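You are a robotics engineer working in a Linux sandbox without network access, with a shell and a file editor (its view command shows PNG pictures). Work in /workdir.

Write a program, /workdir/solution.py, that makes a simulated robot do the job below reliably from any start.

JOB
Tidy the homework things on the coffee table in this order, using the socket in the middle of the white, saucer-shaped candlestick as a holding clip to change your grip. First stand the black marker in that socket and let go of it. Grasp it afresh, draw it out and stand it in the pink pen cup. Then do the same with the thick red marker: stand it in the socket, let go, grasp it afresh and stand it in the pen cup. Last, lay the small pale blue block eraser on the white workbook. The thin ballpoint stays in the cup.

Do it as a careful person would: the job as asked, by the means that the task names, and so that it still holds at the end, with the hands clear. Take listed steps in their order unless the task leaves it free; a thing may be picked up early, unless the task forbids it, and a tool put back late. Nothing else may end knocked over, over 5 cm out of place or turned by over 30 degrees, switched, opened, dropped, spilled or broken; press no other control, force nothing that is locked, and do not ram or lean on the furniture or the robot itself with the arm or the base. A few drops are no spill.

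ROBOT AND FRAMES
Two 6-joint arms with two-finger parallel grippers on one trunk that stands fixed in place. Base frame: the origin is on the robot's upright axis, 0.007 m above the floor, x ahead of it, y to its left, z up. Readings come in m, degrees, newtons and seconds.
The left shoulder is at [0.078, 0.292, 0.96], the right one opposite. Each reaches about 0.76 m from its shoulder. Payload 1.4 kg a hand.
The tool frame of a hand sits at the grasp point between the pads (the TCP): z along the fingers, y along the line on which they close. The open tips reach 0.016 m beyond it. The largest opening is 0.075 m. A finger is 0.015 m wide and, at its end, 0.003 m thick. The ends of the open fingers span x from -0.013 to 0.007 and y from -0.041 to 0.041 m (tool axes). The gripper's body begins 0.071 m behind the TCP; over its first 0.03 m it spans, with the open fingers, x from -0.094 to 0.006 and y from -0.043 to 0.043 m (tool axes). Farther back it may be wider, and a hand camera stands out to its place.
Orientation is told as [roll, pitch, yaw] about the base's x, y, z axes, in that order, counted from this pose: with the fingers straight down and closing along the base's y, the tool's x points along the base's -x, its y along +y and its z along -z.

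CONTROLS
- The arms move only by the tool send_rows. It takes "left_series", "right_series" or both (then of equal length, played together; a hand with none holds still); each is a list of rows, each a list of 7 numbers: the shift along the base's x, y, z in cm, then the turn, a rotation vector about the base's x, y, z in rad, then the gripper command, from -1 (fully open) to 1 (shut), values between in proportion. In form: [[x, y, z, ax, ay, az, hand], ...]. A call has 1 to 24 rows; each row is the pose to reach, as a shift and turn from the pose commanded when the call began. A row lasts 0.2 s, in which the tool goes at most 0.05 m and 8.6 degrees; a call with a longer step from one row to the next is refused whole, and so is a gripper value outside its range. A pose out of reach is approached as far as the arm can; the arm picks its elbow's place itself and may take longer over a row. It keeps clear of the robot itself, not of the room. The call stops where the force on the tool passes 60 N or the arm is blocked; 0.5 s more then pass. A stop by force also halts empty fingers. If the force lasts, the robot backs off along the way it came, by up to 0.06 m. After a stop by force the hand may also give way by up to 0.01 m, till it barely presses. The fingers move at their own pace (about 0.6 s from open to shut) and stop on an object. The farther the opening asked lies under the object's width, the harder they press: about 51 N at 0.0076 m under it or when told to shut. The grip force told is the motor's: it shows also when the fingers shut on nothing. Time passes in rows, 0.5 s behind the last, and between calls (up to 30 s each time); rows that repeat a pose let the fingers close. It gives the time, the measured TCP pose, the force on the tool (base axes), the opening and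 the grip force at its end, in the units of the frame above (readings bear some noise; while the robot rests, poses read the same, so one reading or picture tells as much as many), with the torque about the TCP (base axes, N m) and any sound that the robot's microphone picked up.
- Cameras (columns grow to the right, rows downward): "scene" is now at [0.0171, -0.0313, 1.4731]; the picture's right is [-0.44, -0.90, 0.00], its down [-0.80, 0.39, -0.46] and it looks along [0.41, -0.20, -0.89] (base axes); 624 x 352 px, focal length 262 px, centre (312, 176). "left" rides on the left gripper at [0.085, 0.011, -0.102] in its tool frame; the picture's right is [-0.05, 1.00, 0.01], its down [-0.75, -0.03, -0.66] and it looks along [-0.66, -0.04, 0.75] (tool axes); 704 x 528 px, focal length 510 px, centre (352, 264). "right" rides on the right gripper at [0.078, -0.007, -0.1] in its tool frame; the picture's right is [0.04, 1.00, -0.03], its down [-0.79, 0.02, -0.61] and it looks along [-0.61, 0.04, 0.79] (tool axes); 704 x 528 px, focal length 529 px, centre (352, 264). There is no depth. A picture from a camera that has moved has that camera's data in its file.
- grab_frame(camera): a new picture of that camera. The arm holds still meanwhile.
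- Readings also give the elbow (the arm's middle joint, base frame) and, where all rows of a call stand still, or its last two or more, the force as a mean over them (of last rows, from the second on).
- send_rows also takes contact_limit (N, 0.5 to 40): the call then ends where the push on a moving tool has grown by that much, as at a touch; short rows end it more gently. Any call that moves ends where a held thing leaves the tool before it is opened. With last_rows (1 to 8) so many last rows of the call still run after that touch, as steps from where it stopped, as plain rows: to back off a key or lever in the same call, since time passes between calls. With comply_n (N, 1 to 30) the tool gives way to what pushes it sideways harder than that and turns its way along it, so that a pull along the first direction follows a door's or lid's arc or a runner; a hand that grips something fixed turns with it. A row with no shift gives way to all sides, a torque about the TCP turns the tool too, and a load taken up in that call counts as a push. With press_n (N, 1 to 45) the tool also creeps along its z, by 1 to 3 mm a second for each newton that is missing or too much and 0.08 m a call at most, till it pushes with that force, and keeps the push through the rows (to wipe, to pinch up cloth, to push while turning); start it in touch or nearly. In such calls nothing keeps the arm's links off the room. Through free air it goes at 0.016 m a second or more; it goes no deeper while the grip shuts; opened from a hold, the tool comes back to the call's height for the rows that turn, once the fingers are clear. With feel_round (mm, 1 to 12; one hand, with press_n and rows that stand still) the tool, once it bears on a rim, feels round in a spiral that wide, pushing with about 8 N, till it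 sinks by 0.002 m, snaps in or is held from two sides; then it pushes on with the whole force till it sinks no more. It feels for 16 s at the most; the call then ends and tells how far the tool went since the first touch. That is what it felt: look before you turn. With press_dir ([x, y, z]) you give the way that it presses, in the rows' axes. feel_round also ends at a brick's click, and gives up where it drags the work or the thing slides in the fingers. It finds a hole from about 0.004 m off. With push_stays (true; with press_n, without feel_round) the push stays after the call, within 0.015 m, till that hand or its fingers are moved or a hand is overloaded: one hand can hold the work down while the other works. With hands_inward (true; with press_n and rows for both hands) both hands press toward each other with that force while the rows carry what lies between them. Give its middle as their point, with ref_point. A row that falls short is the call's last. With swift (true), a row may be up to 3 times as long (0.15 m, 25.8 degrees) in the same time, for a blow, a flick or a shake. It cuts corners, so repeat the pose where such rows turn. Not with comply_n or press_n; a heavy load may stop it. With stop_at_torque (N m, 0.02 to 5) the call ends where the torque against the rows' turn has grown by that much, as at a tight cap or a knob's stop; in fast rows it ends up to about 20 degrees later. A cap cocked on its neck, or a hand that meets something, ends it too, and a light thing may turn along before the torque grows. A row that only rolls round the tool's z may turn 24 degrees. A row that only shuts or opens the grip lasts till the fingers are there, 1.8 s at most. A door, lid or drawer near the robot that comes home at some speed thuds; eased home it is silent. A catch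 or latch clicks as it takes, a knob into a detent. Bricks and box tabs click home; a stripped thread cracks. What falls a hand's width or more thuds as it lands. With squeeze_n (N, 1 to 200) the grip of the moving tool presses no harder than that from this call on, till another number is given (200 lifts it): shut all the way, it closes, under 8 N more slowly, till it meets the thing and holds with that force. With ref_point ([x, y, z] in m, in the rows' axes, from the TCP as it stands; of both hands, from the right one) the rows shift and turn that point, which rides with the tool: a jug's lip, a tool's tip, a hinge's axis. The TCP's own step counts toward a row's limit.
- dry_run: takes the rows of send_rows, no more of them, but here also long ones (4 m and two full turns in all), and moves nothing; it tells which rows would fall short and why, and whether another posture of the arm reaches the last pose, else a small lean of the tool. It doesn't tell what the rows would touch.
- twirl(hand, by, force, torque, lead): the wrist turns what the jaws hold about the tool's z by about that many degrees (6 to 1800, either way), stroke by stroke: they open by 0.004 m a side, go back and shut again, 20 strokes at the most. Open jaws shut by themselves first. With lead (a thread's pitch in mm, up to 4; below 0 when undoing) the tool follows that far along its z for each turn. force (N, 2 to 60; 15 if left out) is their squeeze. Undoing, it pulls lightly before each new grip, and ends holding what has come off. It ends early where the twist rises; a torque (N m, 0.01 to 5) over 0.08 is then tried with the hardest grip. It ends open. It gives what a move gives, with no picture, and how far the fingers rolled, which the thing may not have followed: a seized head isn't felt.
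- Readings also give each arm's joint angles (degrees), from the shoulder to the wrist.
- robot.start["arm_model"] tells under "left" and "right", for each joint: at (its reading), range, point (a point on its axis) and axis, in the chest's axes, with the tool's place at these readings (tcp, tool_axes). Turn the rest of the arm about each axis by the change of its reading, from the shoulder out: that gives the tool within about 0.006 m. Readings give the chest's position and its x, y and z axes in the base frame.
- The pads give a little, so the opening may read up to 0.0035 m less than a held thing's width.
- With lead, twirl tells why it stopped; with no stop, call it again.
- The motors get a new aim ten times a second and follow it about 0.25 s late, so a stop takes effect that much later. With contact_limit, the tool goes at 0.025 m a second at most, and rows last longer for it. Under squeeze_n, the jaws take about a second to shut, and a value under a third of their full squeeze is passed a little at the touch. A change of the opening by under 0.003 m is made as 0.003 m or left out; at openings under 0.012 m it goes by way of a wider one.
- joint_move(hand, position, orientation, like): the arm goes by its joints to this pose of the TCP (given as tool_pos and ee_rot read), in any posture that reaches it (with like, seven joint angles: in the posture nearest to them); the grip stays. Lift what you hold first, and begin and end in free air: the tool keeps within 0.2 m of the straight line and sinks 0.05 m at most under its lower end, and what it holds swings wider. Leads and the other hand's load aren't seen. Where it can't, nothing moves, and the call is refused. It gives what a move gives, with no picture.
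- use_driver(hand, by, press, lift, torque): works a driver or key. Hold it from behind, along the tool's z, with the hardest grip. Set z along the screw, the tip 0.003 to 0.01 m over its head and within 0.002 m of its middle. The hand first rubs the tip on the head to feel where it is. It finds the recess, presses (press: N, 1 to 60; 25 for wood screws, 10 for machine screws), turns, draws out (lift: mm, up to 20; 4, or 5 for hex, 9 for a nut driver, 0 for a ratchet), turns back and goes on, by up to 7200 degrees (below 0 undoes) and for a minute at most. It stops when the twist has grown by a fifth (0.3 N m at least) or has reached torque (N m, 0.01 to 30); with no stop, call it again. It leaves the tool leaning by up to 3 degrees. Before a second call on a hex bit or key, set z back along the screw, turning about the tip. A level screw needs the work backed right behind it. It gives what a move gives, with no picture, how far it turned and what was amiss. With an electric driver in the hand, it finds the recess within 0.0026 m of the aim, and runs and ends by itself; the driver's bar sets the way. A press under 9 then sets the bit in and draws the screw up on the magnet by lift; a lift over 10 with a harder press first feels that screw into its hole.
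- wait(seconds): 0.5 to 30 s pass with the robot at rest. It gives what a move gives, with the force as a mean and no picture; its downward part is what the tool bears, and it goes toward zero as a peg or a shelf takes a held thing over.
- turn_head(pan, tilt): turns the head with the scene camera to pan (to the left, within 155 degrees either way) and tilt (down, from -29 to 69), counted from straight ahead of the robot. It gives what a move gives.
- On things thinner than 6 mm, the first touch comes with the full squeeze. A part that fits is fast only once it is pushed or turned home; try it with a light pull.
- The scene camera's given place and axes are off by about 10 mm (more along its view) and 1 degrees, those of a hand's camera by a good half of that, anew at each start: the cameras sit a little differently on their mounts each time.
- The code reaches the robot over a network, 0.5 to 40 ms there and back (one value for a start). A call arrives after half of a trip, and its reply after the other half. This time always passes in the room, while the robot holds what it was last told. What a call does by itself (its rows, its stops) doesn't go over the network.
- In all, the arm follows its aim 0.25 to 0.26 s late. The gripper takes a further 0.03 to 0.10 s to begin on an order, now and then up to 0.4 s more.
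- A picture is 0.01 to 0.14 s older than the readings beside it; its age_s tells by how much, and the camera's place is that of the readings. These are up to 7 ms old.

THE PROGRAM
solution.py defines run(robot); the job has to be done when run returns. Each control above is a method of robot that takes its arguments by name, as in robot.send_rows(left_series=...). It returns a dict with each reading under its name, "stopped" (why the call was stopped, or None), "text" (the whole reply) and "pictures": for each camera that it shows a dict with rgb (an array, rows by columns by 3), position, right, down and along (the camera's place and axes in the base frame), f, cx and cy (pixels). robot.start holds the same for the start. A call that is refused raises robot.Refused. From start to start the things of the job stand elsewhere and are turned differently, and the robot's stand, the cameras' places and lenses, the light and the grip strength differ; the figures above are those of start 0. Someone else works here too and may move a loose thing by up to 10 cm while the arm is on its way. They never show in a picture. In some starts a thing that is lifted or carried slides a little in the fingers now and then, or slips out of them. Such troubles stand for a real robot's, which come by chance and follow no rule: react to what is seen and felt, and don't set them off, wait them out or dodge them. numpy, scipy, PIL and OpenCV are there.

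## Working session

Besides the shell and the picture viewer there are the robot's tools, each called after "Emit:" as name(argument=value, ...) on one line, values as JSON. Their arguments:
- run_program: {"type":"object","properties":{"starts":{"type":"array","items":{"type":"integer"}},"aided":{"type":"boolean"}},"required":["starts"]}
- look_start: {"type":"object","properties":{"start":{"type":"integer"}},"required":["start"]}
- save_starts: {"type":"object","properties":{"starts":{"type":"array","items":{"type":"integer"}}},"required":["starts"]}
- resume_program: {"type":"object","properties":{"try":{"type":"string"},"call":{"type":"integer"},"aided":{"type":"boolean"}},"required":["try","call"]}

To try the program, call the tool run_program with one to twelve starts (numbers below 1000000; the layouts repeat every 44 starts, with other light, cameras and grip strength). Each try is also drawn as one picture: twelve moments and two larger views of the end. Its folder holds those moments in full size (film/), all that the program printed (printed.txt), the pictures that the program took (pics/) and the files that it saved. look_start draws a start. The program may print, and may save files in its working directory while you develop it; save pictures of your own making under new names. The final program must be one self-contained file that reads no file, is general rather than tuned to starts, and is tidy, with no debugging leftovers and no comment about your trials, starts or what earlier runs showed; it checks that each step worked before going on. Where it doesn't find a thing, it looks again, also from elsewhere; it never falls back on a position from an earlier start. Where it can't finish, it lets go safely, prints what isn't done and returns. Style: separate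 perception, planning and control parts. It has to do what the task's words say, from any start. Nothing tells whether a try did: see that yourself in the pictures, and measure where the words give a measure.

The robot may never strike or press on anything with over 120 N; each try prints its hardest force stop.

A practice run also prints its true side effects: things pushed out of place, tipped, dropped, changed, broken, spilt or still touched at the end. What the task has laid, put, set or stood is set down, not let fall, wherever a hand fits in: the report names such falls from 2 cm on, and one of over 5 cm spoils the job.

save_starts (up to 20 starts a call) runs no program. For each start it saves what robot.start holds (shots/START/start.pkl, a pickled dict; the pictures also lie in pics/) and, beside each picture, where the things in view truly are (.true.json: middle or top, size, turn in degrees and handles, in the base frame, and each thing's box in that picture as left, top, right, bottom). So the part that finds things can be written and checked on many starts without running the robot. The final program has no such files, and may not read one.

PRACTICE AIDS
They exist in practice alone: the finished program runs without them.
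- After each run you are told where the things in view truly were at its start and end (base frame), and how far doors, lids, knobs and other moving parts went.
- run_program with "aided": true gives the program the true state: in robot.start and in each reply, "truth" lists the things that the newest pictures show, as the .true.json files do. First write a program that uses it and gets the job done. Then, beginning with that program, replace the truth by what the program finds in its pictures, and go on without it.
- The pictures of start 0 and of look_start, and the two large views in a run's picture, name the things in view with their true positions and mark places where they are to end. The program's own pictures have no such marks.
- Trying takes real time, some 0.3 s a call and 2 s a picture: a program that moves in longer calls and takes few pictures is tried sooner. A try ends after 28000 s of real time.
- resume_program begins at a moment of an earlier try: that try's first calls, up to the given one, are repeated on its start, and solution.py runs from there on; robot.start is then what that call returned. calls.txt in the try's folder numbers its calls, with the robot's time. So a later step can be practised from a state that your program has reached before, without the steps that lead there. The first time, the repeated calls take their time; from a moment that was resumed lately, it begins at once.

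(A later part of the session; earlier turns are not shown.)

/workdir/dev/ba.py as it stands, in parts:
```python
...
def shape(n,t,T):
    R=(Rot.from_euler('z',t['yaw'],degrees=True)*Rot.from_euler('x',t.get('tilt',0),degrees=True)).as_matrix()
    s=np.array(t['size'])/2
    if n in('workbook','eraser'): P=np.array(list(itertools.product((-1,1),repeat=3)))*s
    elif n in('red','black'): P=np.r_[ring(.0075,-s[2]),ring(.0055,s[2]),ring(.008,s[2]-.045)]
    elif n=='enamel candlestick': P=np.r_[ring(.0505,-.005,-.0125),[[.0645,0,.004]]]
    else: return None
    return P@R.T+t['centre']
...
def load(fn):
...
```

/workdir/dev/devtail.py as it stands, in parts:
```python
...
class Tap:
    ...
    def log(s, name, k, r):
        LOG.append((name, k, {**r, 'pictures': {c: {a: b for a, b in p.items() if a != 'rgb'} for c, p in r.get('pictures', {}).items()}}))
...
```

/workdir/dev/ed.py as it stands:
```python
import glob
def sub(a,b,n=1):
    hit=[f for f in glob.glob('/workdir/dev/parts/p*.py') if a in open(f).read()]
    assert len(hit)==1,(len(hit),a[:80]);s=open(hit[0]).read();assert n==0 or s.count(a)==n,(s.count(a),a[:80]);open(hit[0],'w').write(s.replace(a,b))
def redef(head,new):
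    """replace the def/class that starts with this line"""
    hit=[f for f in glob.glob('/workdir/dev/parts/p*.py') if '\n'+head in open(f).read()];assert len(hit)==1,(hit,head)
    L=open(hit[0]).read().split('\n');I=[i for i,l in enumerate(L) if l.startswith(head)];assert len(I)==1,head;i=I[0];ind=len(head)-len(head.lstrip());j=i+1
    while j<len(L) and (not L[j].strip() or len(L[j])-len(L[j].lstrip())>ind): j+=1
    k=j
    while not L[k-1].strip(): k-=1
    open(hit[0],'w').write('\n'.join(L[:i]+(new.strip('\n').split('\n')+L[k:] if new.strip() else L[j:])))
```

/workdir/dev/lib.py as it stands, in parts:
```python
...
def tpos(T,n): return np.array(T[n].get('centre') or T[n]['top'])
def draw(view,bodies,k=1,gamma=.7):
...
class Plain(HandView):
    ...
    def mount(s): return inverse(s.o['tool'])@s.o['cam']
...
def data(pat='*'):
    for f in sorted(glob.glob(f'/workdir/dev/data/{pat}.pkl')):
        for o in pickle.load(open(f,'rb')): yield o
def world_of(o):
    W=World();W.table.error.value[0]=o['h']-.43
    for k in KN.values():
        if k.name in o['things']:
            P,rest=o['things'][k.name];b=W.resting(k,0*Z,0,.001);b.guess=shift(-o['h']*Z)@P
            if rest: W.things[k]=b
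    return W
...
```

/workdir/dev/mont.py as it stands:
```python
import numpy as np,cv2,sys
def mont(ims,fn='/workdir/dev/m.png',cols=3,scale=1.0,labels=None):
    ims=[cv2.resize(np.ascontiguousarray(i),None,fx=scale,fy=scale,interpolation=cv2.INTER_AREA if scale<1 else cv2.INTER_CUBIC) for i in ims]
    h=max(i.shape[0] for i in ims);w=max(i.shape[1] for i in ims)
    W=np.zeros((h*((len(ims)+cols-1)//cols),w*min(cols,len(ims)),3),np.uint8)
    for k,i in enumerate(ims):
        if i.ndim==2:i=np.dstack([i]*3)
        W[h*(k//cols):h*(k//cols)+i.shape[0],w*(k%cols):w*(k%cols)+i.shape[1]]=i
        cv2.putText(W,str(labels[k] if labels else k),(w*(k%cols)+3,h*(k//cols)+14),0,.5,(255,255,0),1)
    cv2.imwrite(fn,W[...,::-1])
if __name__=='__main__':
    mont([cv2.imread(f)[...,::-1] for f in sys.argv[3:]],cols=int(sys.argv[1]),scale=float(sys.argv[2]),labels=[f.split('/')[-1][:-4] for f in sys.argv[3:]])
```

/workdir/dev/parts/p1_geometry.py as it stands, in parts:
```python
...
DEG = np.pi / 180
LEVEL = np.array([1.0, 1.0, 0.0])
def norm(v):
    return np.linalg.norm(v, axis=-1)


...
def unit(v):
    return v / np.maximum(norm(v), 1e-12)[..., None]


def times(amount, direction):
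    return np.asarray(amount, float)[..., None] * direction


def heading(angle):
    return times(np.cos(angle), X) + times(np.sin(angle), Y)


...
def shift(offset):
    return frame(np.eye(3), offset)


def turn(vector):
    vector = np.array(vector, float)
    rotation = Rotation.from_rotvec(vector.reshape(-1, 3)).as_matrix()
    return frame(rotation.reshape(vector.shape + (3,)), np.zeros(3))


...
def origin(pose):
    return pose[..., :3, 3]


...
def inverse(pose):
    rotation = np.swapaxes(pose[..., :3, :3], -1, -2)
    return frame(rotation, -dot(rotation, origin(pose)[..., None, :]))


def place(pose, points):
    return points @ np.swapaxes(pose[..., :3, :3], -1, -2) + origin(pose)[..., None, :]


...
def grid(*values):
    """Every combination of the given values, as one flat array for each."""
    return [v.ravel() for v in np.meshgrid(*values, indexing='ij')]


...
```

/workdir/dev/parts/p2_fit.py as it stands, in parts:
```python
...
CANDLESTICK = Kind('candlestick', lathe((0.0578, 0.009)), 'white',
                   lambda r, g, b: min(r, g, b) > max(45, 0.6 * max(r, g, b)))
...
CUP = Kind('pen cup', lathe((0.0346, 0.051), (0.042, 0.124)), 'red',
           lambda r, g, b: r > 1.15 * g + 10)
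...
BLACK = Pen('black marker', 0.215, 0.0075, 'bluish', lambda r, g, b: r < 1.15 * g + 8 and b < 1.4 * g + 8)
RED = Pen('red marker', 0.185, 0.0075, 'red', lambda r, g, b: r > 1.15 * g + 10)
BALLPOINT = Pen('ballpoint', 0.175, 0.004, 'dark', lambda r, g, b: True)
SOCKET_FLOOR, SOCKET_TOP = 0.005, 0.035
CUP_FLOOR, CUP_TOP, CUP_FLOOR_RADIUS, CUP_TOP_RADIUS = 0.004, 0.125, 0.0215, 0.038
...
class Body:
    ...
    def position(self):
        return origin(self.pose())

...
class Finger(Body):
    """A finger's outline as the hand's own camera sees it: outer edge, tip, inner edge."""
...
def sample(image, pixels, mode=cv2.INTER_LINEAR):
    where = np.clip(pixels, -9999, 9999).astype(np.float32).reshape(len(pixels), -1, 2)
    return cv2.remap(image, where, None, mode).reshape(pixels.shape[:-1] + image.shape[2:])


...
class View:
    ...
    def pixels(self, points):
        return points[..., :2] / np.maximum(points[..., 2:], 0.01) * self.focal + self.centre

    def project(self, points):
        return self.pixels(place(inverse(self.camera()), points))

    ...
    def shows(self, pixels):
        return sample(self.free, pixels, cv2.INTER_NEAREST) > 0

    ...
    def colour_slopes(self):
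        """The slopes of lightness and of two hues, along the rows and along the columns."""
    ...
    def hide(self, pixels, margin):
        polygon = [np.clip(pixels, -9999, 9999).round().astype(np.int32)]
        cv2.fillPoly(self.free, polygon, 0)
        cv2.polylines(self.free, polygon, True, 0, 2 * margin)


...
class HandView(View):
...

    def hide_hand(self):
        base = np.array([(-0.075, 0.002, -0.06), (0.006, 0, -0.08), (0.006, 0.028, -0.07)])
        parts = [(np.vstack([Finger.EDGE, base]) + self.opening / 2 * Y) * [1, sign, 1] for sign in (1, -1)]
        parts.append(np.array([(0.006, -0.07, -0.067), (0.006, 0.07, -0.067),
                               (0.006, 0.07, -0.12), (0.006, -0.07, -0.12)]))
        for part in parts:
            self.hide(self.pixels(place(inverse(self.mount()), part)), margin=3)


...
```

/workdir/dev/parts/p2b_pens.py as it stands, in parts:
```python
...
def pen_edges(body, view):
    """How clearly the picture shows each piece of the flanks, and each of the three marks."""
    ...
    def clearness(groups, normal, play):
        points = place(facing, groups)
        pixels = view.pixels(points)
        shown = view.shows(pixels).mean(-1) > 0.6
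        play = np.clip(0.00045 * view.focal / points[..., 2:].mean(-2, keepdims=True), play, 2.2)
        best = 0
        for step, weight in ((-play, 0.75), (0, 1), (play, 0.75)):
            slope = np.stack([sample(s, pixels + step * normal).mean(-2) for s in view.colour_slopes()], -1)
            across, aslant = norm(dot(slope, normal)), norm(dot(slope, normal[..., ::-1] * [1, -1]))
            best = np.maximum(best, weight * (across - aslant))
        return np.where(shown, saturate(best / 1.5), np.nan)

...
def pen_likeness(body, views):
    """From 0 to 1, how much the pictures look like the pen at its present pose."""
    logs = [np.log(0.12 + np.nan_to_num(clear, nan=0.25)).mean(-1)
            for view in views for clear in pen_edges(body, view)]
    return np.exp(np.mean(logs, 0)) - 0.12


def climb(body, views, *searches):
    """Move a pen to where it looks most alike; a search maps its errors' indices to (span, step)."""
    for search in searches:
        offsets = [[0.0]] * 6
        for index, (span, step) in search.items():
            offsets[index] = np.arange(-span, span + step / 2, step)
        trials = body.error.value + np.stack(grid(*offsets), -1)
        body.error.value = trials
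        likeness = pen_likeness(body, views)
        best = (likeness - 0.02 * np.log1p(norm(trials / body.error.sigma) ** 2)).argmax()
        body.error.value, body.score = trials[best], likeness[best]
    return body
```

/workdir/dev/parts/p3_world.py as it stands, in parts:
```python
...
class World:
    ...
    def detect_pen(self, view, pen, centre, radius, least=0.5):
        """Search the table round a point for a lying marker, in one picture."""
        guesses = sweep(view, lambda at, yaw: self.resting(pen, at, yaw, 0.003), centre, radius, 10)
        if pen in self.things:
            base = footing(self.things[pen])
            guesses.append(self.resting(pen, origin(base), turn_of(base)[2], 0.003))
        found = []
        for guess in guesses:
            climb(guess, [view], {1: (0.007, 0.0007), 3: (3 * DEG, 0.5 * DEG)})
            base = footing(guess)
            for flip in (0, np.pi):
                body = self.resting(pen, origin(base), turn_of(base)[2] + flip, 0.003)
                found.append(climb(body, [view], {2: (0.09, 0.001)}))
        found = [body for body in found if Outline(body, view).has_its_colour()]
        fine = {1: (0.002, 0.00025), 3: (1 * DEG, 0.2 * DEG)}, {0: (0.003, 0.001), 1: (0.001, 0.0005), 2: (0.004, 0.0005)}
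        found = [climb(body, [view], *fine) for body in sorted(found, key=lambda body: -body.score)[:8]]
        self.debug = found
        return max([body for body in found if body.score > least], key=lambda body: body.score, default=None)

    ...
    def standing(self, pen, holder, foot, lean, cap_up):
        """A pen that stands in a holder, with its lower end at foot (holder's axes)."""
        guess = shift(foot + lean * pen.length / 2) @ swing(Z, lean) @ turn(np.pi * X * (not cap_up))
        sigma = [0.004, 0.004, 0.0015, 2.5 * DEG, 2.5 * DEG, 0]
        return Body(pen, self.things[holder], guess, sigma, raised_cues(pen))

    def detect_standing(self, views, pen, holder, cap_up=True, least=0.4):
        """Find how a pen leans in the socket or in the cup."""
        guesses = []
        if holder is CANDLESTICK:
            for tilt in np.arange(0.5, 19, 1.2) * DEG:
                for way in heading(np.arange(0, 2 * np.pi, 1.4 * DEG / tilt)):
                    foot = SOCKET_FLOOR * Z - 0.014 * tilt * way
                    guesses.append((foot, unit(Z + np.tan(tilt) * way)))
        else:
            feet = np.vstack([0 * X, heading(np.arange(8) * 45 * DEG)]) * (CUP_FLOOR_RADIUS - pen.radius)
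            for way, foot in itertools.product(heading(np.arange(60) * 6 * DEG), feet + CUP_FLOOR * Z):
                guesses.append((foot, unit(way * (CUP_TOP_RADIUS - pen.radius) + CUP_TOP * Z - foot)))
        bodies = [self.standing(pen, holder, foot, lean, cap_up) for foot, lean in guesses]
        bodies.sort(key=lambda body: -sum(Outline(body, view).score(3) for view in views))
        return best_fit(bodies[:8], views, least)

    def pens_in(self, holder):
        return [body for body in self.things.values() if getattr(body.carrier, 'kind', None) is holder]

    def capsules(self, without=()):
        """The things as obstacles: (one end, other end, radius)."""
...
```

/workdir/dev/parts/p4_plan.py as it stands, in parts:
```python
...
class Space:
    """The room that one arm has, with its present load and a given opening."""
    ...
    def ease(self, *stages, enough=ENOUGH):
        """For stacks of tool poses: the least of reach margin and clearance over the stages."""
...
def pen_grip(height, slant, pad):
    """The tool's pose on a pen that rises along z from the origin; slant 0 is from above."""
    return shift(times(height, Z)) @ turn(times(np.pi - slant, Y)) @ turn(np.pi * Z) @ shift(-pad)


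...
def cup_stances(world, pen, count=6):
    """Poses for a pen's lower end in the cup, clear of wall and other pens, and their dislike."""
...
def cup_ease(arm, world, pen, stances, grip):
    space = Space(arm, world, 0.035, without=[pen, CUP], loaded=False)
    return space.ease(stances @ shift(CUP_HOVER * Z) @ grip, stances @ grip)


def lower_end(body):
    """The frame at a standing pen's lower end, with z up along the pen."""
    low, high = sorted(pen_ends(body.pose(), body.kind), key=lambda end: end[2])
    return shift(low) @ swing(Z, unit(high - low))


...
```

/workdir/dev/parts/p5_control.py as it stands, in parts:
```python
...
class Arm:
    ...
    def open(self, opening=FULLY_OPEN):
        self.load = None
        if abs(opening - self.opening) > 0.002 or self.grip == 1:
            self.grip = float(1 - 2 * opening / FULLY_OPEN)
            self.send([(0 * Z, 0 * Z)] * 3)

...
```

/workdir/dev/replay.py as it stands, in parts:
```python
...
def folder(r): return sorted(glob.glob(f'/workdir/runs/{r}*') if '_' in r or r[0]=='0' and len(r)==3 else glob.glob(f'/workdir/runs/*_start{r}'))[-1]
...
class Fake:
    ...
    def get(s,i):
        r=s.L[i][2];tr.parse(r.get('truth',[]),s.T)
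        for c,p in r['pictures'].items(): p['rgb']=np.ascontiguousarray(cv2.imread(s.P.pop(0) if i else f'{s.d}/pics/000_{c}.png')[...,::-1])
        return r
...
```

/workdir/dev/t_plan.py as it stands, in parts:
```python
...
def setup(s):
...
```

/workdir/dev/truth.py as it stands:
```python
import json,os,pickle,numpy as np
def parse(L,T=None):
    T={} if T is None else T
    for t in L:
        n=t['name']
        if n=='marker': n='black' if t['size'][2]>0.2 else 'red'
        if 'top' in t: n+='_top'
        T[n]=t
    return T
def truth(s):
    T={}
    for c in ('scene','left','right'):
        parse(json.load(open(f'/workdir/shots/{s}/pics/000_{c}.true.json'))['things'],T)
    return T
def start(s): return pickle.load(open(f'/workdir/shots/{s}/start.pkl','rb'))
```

View /workdir/dev/m2.png

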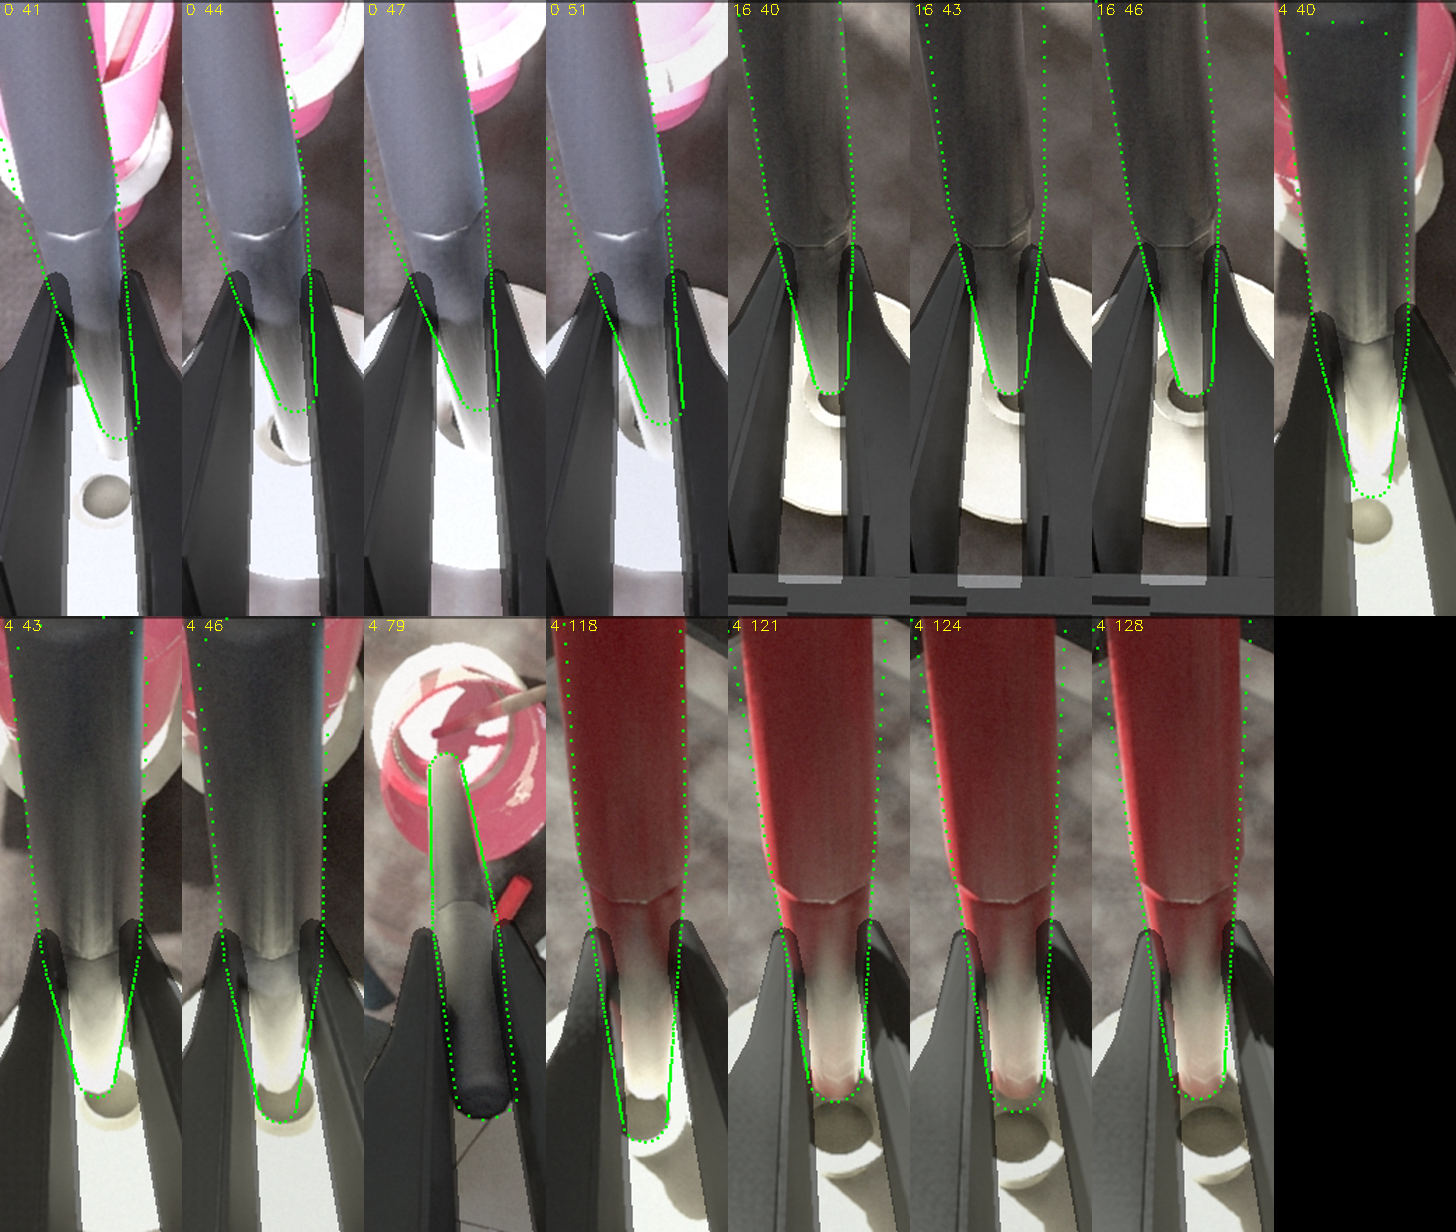

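```bash
cd /workdir/dev && export OMP_NUM_THREADS=1 && cat > steps.py <<'E'
import pickle,sys,numpy as np
from replay import folder
import truth as tr
np.set_printoptions(precision=1,suppress=True,linewidth=250,floatmode='fixed',sign=' ')
L=pickle.load(open(folder(sys.argv[1])+'/log.pkl','rb'));a,b=map(int,sys.argv[2:4]);T={}
for i,(n,k,r) in enumerate(L[:b+1]):
    if 'left_tool_pos' not in r:
        if i>=a and len(sys.argv)>4:
            T=tr.parse(r.get('truth',[]));print(i,'pic',[(m,T[m].get('centre') or T[m]['top'],T[m]['yaw'],T[m].get('tilt')) for m in T if any(w in m for w in sys.argv[4:])])
        continue
    if i>=a and n=='send_rows':
        s='left' if 'left_series' in k else 'right';R=np.array(k[s+'_series'])
        print(i,s[0],len(R),'cmd',R[-1,:3]*10,'got',(np.array(r[s+'_tool_pos'])-last[s+'_tool_pos'])*1000,'F',np.array(r[s+'_contact_force']),'w',r[s+'_gripper_width'],r['stopped'] or '',*[l[:70] for l in r['text'].split('\n') if 'reach' in l or 'leant' in l or 'sound' in l or 'thud' in l])
    last=r
E
python3 steps.py 16 32 57 black candlestick_top; python3 steps.py 4 32 58 black; python3 steps.py 4 82 98
```

```text
32 l 3 cmd [  5.0   6.5 -14.2] got [  2.1   3.7 -14.6] F [-4.2  5.1  5.8] w 0.0235 
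33 l 2 cmd [-0.0 -0.0 -5.0] got [ 2.4 -1.9 -2.9] F [-3.3  3.0  6.4] w 0.0235 
34 l 2 cmd [-0.0 -0.0 -5.0] got [ 3.9 -3.9 -0.2] F [-4.0  4.9  9.4] w 0.0235 
35 l 1 cmd [ 0.0  0.0  6.1] got [ 0.2  0.0  0.4] F [ 2.4 -4.6 -2.8] w 0.0233 
36 l 4 cmd [ 0.0  0.0  0.0] got [-0.9  1.2 -0.7] F [ 3.1 -3.9 -0.1] w 0.0122 
37 l 6 cmd [ 7.3 -8.7 60.8] got [-5.0  6.7 48.7] F [ 3.4 -4.1 -6.4] w 0.0122 
38 l 24 cmd [ 120.8  237.6  199.7] got [ 125.9  232.6  210.1] F [-5.2  5.0  5.1] w 0.0124 
39 l 5 cmd [ 31.0 -26.9 -67.6] got [ 33.2 -25.2 -67.7] F [-4.2  4.0  3.2] w 0.0124 
40 pic [('black', [0.558, 0.158, 0.603], 116.0, 1), ('white candlestick_top', [0.562, 0.157, 0.424], 0.0, None)]
41 l 4 cmd [  2.3  -1.1 -20.9] got [  4.2  -3.8 -19.7] F [ 0.8 -2.1  0.2] w 0.0124 
42 l 3 cmd [-1.7  6.5 -9.5] got [ -3.9   5.3 -10.7] F [-3.8  3.4  4.2] w 0.0124 
43 pic [('black', [0.558, 0.158, 0.573], 115.0, 1), ('white candlestick_top', [0.562, 0.157, 0.424], 0.0, None)]
44 l 3 cmd [ 3.3 -0.4 -9.9] got [ 3.4 -1.4 -7.2] F [-3.4  2.9  4.5] w 0.0124 
45 l 3 cmd [-0.2  2.2 -4.7] got [ 0.2  2.1 -4.6] F [-4.0  3.0  4.9] w 0.0124 
46 pic [('black', [0.562, 0.158, 0.561], 115.0, 0), ('white candlestick_top', [0.562, 0.157, 0.424], 0.0, None)]
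47 l 2 cmd [-0.0 -0.0 -5.0] got [ 0.5  0.7 -4.4] F [-7.0  5.5  8.2] w 0.0124 
48 l 2 cmd [-0.0 -0.0 -5.0] got [ 0.2  0.2 -5.1] F [ 0.7 -0.4  0.3] w 0.0124 
49 l 2 cmd [-0.0 -0.0 -5.0] got [-1.1  0.6 -5.8] F [-2.9  2.4  4.4] w 0.0124 
50 l 2 cmd [-0.0 -0.0 -5.0] got [ 0.7 -0.3 -3.6] F [-4.5  2.7  4.4] w 0.0124 
51 l 2 cmd [-0.0 -0.0 -5.0] got [-0.7 -0.6 -5.6] F [-5.1  3.2  5.7] w 0.0124 
52 l 2 cmd [-0.0 -0.0 -5.0] got [ 2.6 -0.1 -2.6] F [-7.7  4.0  8.9] w 0.0124 
53 l 2 cmd [-0.0 -0.0 -5.0] got [ 2.8 -2.2  0.7] F [-2.1  2.2  6.5] w 0.0124 
54 l 1 cmd [ 0.0  0.0  7.4] got [-3.7  3.5 -0.6] F [ 6.4 -3.6 -5.8] w 0.0124 
55 pic [('black', [0.568, 0.16, 0.531], 116.0, 1), ('white candlestick_top', [0.57, 0.156, 0.424], 0.0, None)]
56 l 3 cmd [ 0.0  0.0  0.0] got [-3.9  1.7 -4.2] F [ 0.8 -0.6 -0.4] w 0.0745 
57 l 7 cmd [-30.0 -39.6  68.8] got [-31.4 -36.4  57.2] F [ 3.3 -2.1 -4.4] w 0.0745 
32 l 2 cmd [-0.0 -0.0 -5.0] got [-0.8  1.3 -5.7] F [-3.3  5.2  5.9] w 0.0231 
33 l 2 cmd [-0.0 -0.0 -5.0] got [ 0.3 -1.0 -2.8] F [-4.9  6.5  8.9] w 0.0231 
34 l 2 cmd [-0.0 -0.0 -5.0] got [ 0.6 -0.2  0.1] F [-5.5  6.2 10.5] w 0.0229 
35 l 1 cmd [ 0.0  0.0  6.3] got [-0.4 -0.6  0.4] F [ 2.8 -5.6 -1.2] w 0.0229 
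36 l 4 cmd [ 0.0  0.0  0.0] got [ 0.8 -0.3 -0.2] F [ 0.8 -0.9  1.5] w 0.013 
37 l 6 cmd [ 6.5 -8.7 60.0] got [-0.8  2.5 48.1] F [ 3.9 -6.6 -9.1] w 0.013 
38 l 24 cmd [ 139.4  242.4  176.2] got [ 145.7  236.3  187.1] F [-4.6 -1.6  3.9] w 0.013 
39 l 3 cmd [  4.4  -2.1 -40.9] got [  5.2  -0.5 -39.3] F [-1.1  0.8  1.9] w 0.013 
40 pic [('black', [0.515, 0.176, 0.609], 10.0, 5)]
41 l 4 cmd [10.5 -0.9  1.2] got [  0.7  -1.3 -11.8] F [-0.9  0.3 -2.3] w 0.013 
42 l 3 cmd [ -5.3  -1.2 -16.1] got [ 4.7 -0.8 -1.6] F [-3.7 -0.8  2.8] w 0.013 
43 pic [('black', [0.521, 0.176, 0.596], 10.0, 1)]
44 l 3 cmd [ -5.2  -3.0 -11.6] got [ -6.0  -2.7 -15.9] F [-3.6 -0.8  3.3] w 0.013 
45 l 3 cmd [ 4.0  3.6 -1.5] got [ 4.3  1.7 -1.5] F [-0.2  0.3  0.9] w 0.013 
46 pic [('black', [0.519, 0.174, 0.578], 9.0, 1)]
47 l 2 cmd [-0.0 -0.0 -5.0] got [-0.8  0.1 -3.9] F [-3.9 -0.6  6.1] w 0.013 
48 l 2 cmd [-0.0 -0.0 -5.0] got [ 0.2  0.3 -5.0] F [-2.9 -1.3  3.6] w 0.013 
49 l 2 cmd [-0.0 -0.0 -5.0] got [ 0.3 -0.1 -4.7] F [-4.2 -1.2  5.3] w 0.013 
50 l 2 cmd [-0.0 -0.0 -5.0] got [ 0.0  0.0 -5.7] F [-3.0 -0.8  4.2] w 0.013 
51 l 2 cmd [-0.0 -0.0 -5.0] got [ 0.3 -0.1 -4.2] F [-4.7 -1.4  4.1] w 0.013 
52 l 2 cmd [-0.0 -0.0 -5.0] got [ 0.2 -0.2 -4.8] F [-3.0 -0.9  4.1] w 0.013 
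53 l 2 cmd [-0.0 -0.0 -5.0] got [-0.3  0.7 -5.8] F [-4.8 -1.2  5.2] w 0.013 
54 l 2 cmd [-0.0 -0.0 -5.0] got [ 0.5 -0.3 -4.5] F [-4.0 -1.4  2.7] w 0.013 
55 l 2 cmd [-0.0 -0.0 -5.0] got [ 0.9  0.3 -3.9] F [-6.2 -2.1  8.2] w 0.013 
56 l 2 cmd [-0.0 -0.0 -5.0] got [ 1.4 -0.6  0.1] F [-3.1 -0.5  7.0] w 0.013 
57 l 1 cmd [ 0.0  0.0  5.4] got [-1.3  0.1  0.2] F [-1.9  0.0  2.1] w 0.013 
58 pic [('black', [0.521, 0.174, 0.536], 9.0, 1)]
82 l 2 cmd [-0.3 -0.8 -9.0] got [ 0.3 -0.9 -7.7] F [ 2.6 -2.0 -0.2] w 0.012 
83 l 2 cmd [-0.3 -0.8 -9.0] got [ -1.1  -0.2 -10.1] F [-6.1  3.2  2.5] w 0.012 
84 l 2 cmd [-0.3 -0.8 -9.0] got [-1.4 -0.4 -9.2] F [-3.4  3.4  1.7] w 0.012 
85 l 2 cmd [-0.3 -0.8 -9.0] got [ 0.1 -0.6 -9.6] F [-4.1  2.6  2.3] w 0.012 
86 l 2 cmd [-0.3 -0.8 -9.0] got [-1.3  0.4 -9.4] F [-6.1  3.9  1.4] w 0.012 
87 l 2 cmd [-0.3 -0.8 -9.0] got [ -0.4  -1.0 -10.0] F [-7.0  4.2  2.3] w 0.012 
88 l 2 cmd [-0.3 -0.8 -9.0] got [ 1.1 -2.4 -6.9] F [-4.5  3.2  1.8] w 0.012 
89 l 2 cmd [-0.3 -0.8 -9.0] got [ -1.4   0.6 -11.1] F [-6.1  4.4  2.9] w 0.012 
90 l 2 cmd [-0.3 -0.8 -9.0] got [ 0.0 -1.2 -8.0] F [-6.2  4.9  2.7] w 0.012 
91 l 2 cmd [-0.3 -0.8 -9.0] got [ 1.0 -1.5 -8.8] F [-3.7  2.7  2.0] w 0.012 
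92 l 2 cmd [-0.3 -0.8 -9.0] got [-1.3  0.1 -9.7] F [-5.1  4.9  3.3] w 0.012 
93 l 2 cmd [-0.3 -0.8 -9.0] got [ 0.4 -2.0 -9.5] F [-7.7  6.2  2.9] w 0.012 
94 l 2 cmd [-0.3 -0.8 -9.0] got [-0.2 -0.8 -8.3] F [-5.7  4.1  3.5] w 0.012 
95 l 2 cmd [-0.3 -0.8 -9.0] got [ 0.2 -0.5 -5.0] F [-5.6  3.0  4.3] w 0.012 
96 l 2 cmd [-0.3 -0.8 -9.0] got [ 0.7 -0.2  0.2] F [-6.2  3.8  7.5] w 0.012 
97 l 1 cmd [  0.4   1.2  12.5] got [-0.5 -0.5  0.2] F [-4.1  1.5  4.3] w 0.0118 
98 l 3 cmd [ 0.0  0.0  0.0] got [-3.2  1.9 -6.7] F [ 1.8 -1.5 -1.1] w 0.0349 
```

```bash
cd /workdir/dev && export OMP_NUM_THREADS=1 && python3 - <<'E'
from ed import *
sub("""        shown = view.shows(pixels).mean(-1) > 0.6
""","""        shown = view.shows(pixels)
        share = (shown / np.maximum(shown.sum(-1, keepdims=True), 5)).astype(np.float32)[..., None, :]
""")
sub("""            slope = np.stack([sample(s, pixels + step * normal).mean(-2) for s in view.colour_slopes()], -1)
""","""            slopes = [share @ sample(s, pixels + step * normal) for s in view.colour_slopes()]
            slope = np.stack(slopes, -1)[..., 0, :, :]
""")
sub("np.where(shown, saturate","np.where(shown.mean(-1) > 0.35, saturate")
redef("    def hide_hand(",'''
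    def hide_hand(self, margin=3):
        """Mask the hand and nothing else."""
        self.free = np.pad(np.ones(np.subtract(self.rgb.shape[:2], 4), np.uint8), 2)
        base = np.array([(-0.075, 0.002, -0.06), (0.006, 0, -0.08), (0.006, 0.028, -0.07)])
        finger = np.vstack([Finger.EDGE, base]) + (self.opening / 2 + 0.001 * (margin == 0)) * Y
        body = np.array([(6, -70, -67), (6, 70, -67), (6, 70, -120), (6, -70, -120)]) / 1000
        for part in (finger, finger * [1, -1, 1], body):
            self.hide(self.pixels(place(inverse(self.mount()), part)), margin)
''')
redef("    def detect_standing(",'''
    def detect_standing(self, views, pen, holder, cap_up=True, least=0.4):
        """Find how a pen leans in the socket or in the cup."""
        if holder is CANDLESTICK:
            leans = np.stack(grid(*[np.arange(-0.34, 0.341, 0.007)] * 2, 0), -1)
            leans = leans[norm(leans) < 0.34]
            feet, leans = SOCKET_FLOOR * Z - 0.013 * leans, unit(Z + leans)
        else:
            out, foot_way, way = grid([0.4, 1], np.arange(0, 360, 30) * DEG, np.arange(0, 360, 1.2) * DEG)
            feet = times(out * (CUP_FLOOR_RADIUS - pen.radius), heading(foot_way)) + CUP_FLOOR * Z
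            leans = unit((CUP_TOP_RADIUS - pen.radius) * heading(way) + CUP_TOP * Z - feet)
        likeness = pen_likeness(self.standing(pen, holder, feet, leans, cap_up), views)
        found = []
        for _ in range(6):
            best = likeness.argmax()
            found.append(climb(self.standing(pen, holder, feet[best], leans[best], cap_up), views, *STANDING_SEARCH))
            likeness[norm(leans - leans[best]) < 0.04] = 0
        self.debug = found
        return most_alike(found, least)
''')
sub("""        return max([body for body in found if body.score > least], key=lambda body: body.score, default=None)""","""        return most_alike(found, least)""")
sub("""        body.error.value, body.score = trials[best], likeness[best]
    return body
""",'''        body.error.value, body.score = trials[best], likeness[best]
    return body


def most_alike(bodies, least):
    return max([body for body in bodies if body.score > least], key=lambda body: body.score, default=None)


STANDING_SEARCH = [{0: (0.003, 0.0005), 4: (2 * DEG, 0.25 * DEG)}, {1: (0.003, 0.0005), 3: (2 * DEG, 0.25 * DEG)},
                   {0: (0.001, 0.0005), 1: (0.001, 0.0005), 2: (0.003, 0.001)}] * 2
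''')
E
cat > t_stand.py <<'E'
from lib import *
ims=[];lab=[];D={(o['run'],o['i']):o for o in data()}
for run,a,b,k,h in [('011_start4',62,64,BALLPOINT,CUP),('011_start4',62,64,BLACK,CUP),('011_start4',62,64,RED,CUP),('011_start4',66,68,BLACK,CANDLESTICK),('011_start4',66,68,RED,CANDLESTICK),('011_start16',59,61,BALLPOINT,CUP),('011_start16',59,61,BLACK,CUP),('011_start16',63,65,BLACK,CANDLESTICK),('011_start16',6,8,BLACK,CANDLESTICK)]:
    V=[Plain(D[run,i]) for i in (a,b)];W=world_of(D[run,b]);t0=time.time();f=W.detect_standing(V,k,h,least=0)
    print(run,a,k.name,[round(c.score,2) for c in W.debug].__repr__().replace('np.float64',''),*[np.r_[pen_edges(f,v)] for v in V],'%.1fs'%(time.time()-t0))
    if k is RED: continue
    for v in V:
        u=np.clip(v.project(f.position()[None])[0].astype(int),130,1000);ims.append(draw(v,[f])[u[1]-130:u[1]+130,u[0]-130:u[0]+130]);lab.append(f'{run[9:]} {a} {k.name}')
ims.append(cv2.resize(D['011_start16',67]['rgb'],(260,195)));lab.append('67')
mont(ims,cols=6,labels=lab)
E
python3 t_stand.py
```

```text
011_start4 62 ballpoint [(0.7), (0.72), (0.67), (0.72), (0.42), (0.72)] [0.8 0.9 0.7 0.7 0.8 0.7 0.8 0.8 0.7 0.7 0.8] [0.8 0.9 0.8 0.6 0.8 0.7 0.8 0.7 0.8 0.5 0.8] 0.6s
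011_start4 62 black marker [(0.34), (0.34), (0.36), (0.35), (0.32), (0.35)] [0.4 0.3 0.8 0.  0.  0.3 0.  0.5 0.7 0.5 0.6] [0.  0.2 0.3 0.2 0.5 0.2 0.4 0.4 0.6 0.2 0.8] 0.6s
011_start4 62 red marker [(0.35), (0.33), (0.33), (0.33), (0.39), (0.3)] [0.1 0.1 0.5 0.6 0.9 0.8 0.9 0.8 0.8 0.6 0.8] [0.5 0.  0.4 0.  0.2 0.  0.3 0.  0.3 0.6 0.3] 0.5s
011_start4 66 black marker [(0.37), (0.5), (0.3), (0.27), (0.27), (0.26)] [0.8 0.8 0.6 0.8 0.3 0.3 0.1 0.7 0.7 0.2 0.7] [0.8 0.7 0.8 0.4 0.4 0.5 0.7 0.6 0.3 0.3 0.8] 0.6s
011_start4 66 red marker [(0.28), (0.28), (0.27), (0.34), (0.32), (0.32)] [0.6 0.7 0.4 0.2 0.6 0.5 0.1 0.4 0.6 0.6 0.6] [0.5 0.1 0.8 0.2 0.4 0.3 0.  0.1 0.7 0.2 0. ] 0.6s
011_start16 59 ballpoint [(0.77), (0.77), (0.77), (0.74), (0.52), (0.34)] [0.7 0.8 0.7 0.8 0.7 0.7 0.6 0.8 0.8 0.8 0.8] [0.9 0.8 0.8 0.8 0.7 0.7 0.6 0.8 0.8 0.7 0.8] 0.6s
011_start16 59 black marker [(0.32), (0.29), (0.32), (0.28), (0.23), (0.29)] [0.1 0.8 0.  0.8 0.  0.7 0.  0.7 0.6 0.4 0.5] [0.3 0.4 0.1 0.7 0.1 0.5 0.  0.1 0.8 0.6 0.1] 0.6s
011_start16 63 black marker [(0.64), (0.36), (0.44), (0.38), (0.34), (0.33)] [0.8 0.7 0.6 0.7 0.7 0.8 0.9 0.8 0.8 0.4 0.8] [0.9 0.9 0.7 0.6 0.8 0.6 0.9 0.8 0.5 0.5 0.4] 0.6s
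011_start16 6 black marker [(0.36), (0.34), (0.33), (0.31), (0.35), (0.36)] [0.7 0.8 0.4 0.6 0.1 0.3 0.  0.  0.8 0.6 0.8] [0.4 0.7 nan nan nan nan nan nan 0.3 nan nan] 0.6s
```

View /workdir/dev/m.png

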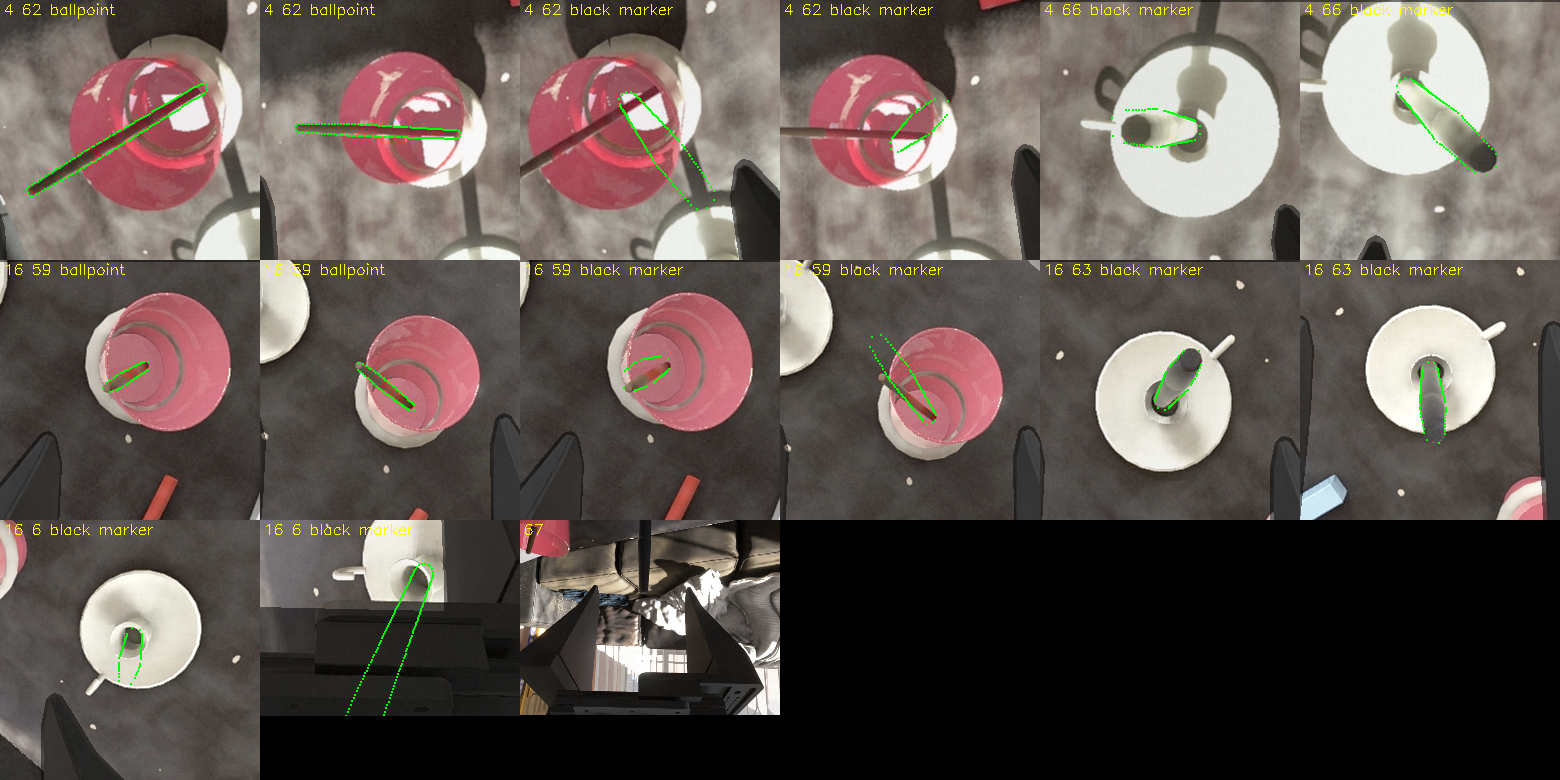

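```bash
cd /workdir/dev && export OMP_NUM_THREADS=1 && cat > t_re.py <<'E'
from t_plan import *
for s in (16,10,37,4):
    T,A,W=setup(s);pen=BLACK;W.things[pen]=W.standing(pen,CANDLESTICK,.005*Z,Z,True)
    d=unit((tpos(T,'ballpoint pen')-tpos(T,'pen cup'))*LEVEL);W.things[BALLPOINT]=W.standing(BALLPOINT,CUP,-.016*d+.004*Z,unit(Z+.41*d),True)
    slants = np.array([-55, -40, -25, -12, 0, 10, 20, 32, 44, 56, 66]) * DEG
    upright = pen_grip(pen.length - 0.026 + 0 * slants, slants, np.array([-0.004, 0, 0.004]))
    grips = turn(times(np.arange(0, 360, 10) * DEG, Z)) @ upright[:, None];foot = lower_end(W.things[pen]);stances, dislike = cup_stances(W, pen)
    print(s,tpos(T,'pen cup')*100,np.unique(dislike)*1000)
    for arm in A.values():
        later = (cup_ease(arm, W, pen, stances, upright[:, None]) - dislike).max(1)
        now = Space(arm, W, 0.045, without=[pen]).ease(foot @ grips, foot @ grips @ shift(-0.06 * Z), shift(origin(foot) + 0.06 * Z) @ grips).max(1)
        print(' ',arm.side,later*1000,now*1000)
E
python3 t_re.py
```

```text
16 [57.7 -1.6 48.1] [0.  0.2 0.5 0.7 0.8 0.9]
  left [ 12.   12.   12.  -64.  -64.   -5.9   3.3   2.7  -3.4 -22.2 -51.1] [12. 12. 12. 12. 12. 12. 12. 12. 12. 12. 12.]
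  right [ 12.   12.   11.8 -64.  -33.8  11.5  11.8  11.8  11.8   5.4 -49.5] [  3.1 -64.  -64.  -64.  -64.  -64.  -64.  -64.  -64.  -64.  -64. ]
10 [60.6 -8.  50.5] [0.  0.1 0.2 0.3 1.3 1.7]
  left [ 11.9   0.8 -64.  -64.  -64.  -64.  -64.  -64.  -64.  -64.  -64. ] [ 12.   12.   12.  -64.  -64.   -0.5  12.   12.   12.   12.    1.8]
  right [12.  11.9 11.9  8.3 11.7 11.7 11.9 11.9 11.9 11.7 11.7] [ 12. -64. -64. -64. -64. -64. -64. -64. -64. -64. -64.]
37 [57.4 -0.5 51.7] [0.  0.1 0.1 0.4 1.4 1.6]
  left [ 12.   12.   12.  -64.    2.2  10.4  11.9  11.9  11.9  11.9  -0.1] [12. 12. 12. 12. 12. 12. 12. 12. 12. 12. 12.]
  right [12.  12.  12.  -1.9  5.7 12.  12.  12.  12.  12.   8.5] [-64. -64. -64. -64. -64. -64. -64. -64. -64. -64. -64.]
4 [54.5  2.  48.6] [0.  0.  0.5 0.6 0.8 1. ]
  left [12. 12. 12. 12. 12. 12. 12. 12. 12. 12. 12.] [12. 12. 12. 12. 12. 12. 12. 12. 12. 12. 12.]
  right [12.  12.  12.  11.4 12.  12.  12.  12.  12.  11.6  6.3] [ 12. -64. -64. -64. -64. -64. -64. -64. -64. -64. -64.]
```

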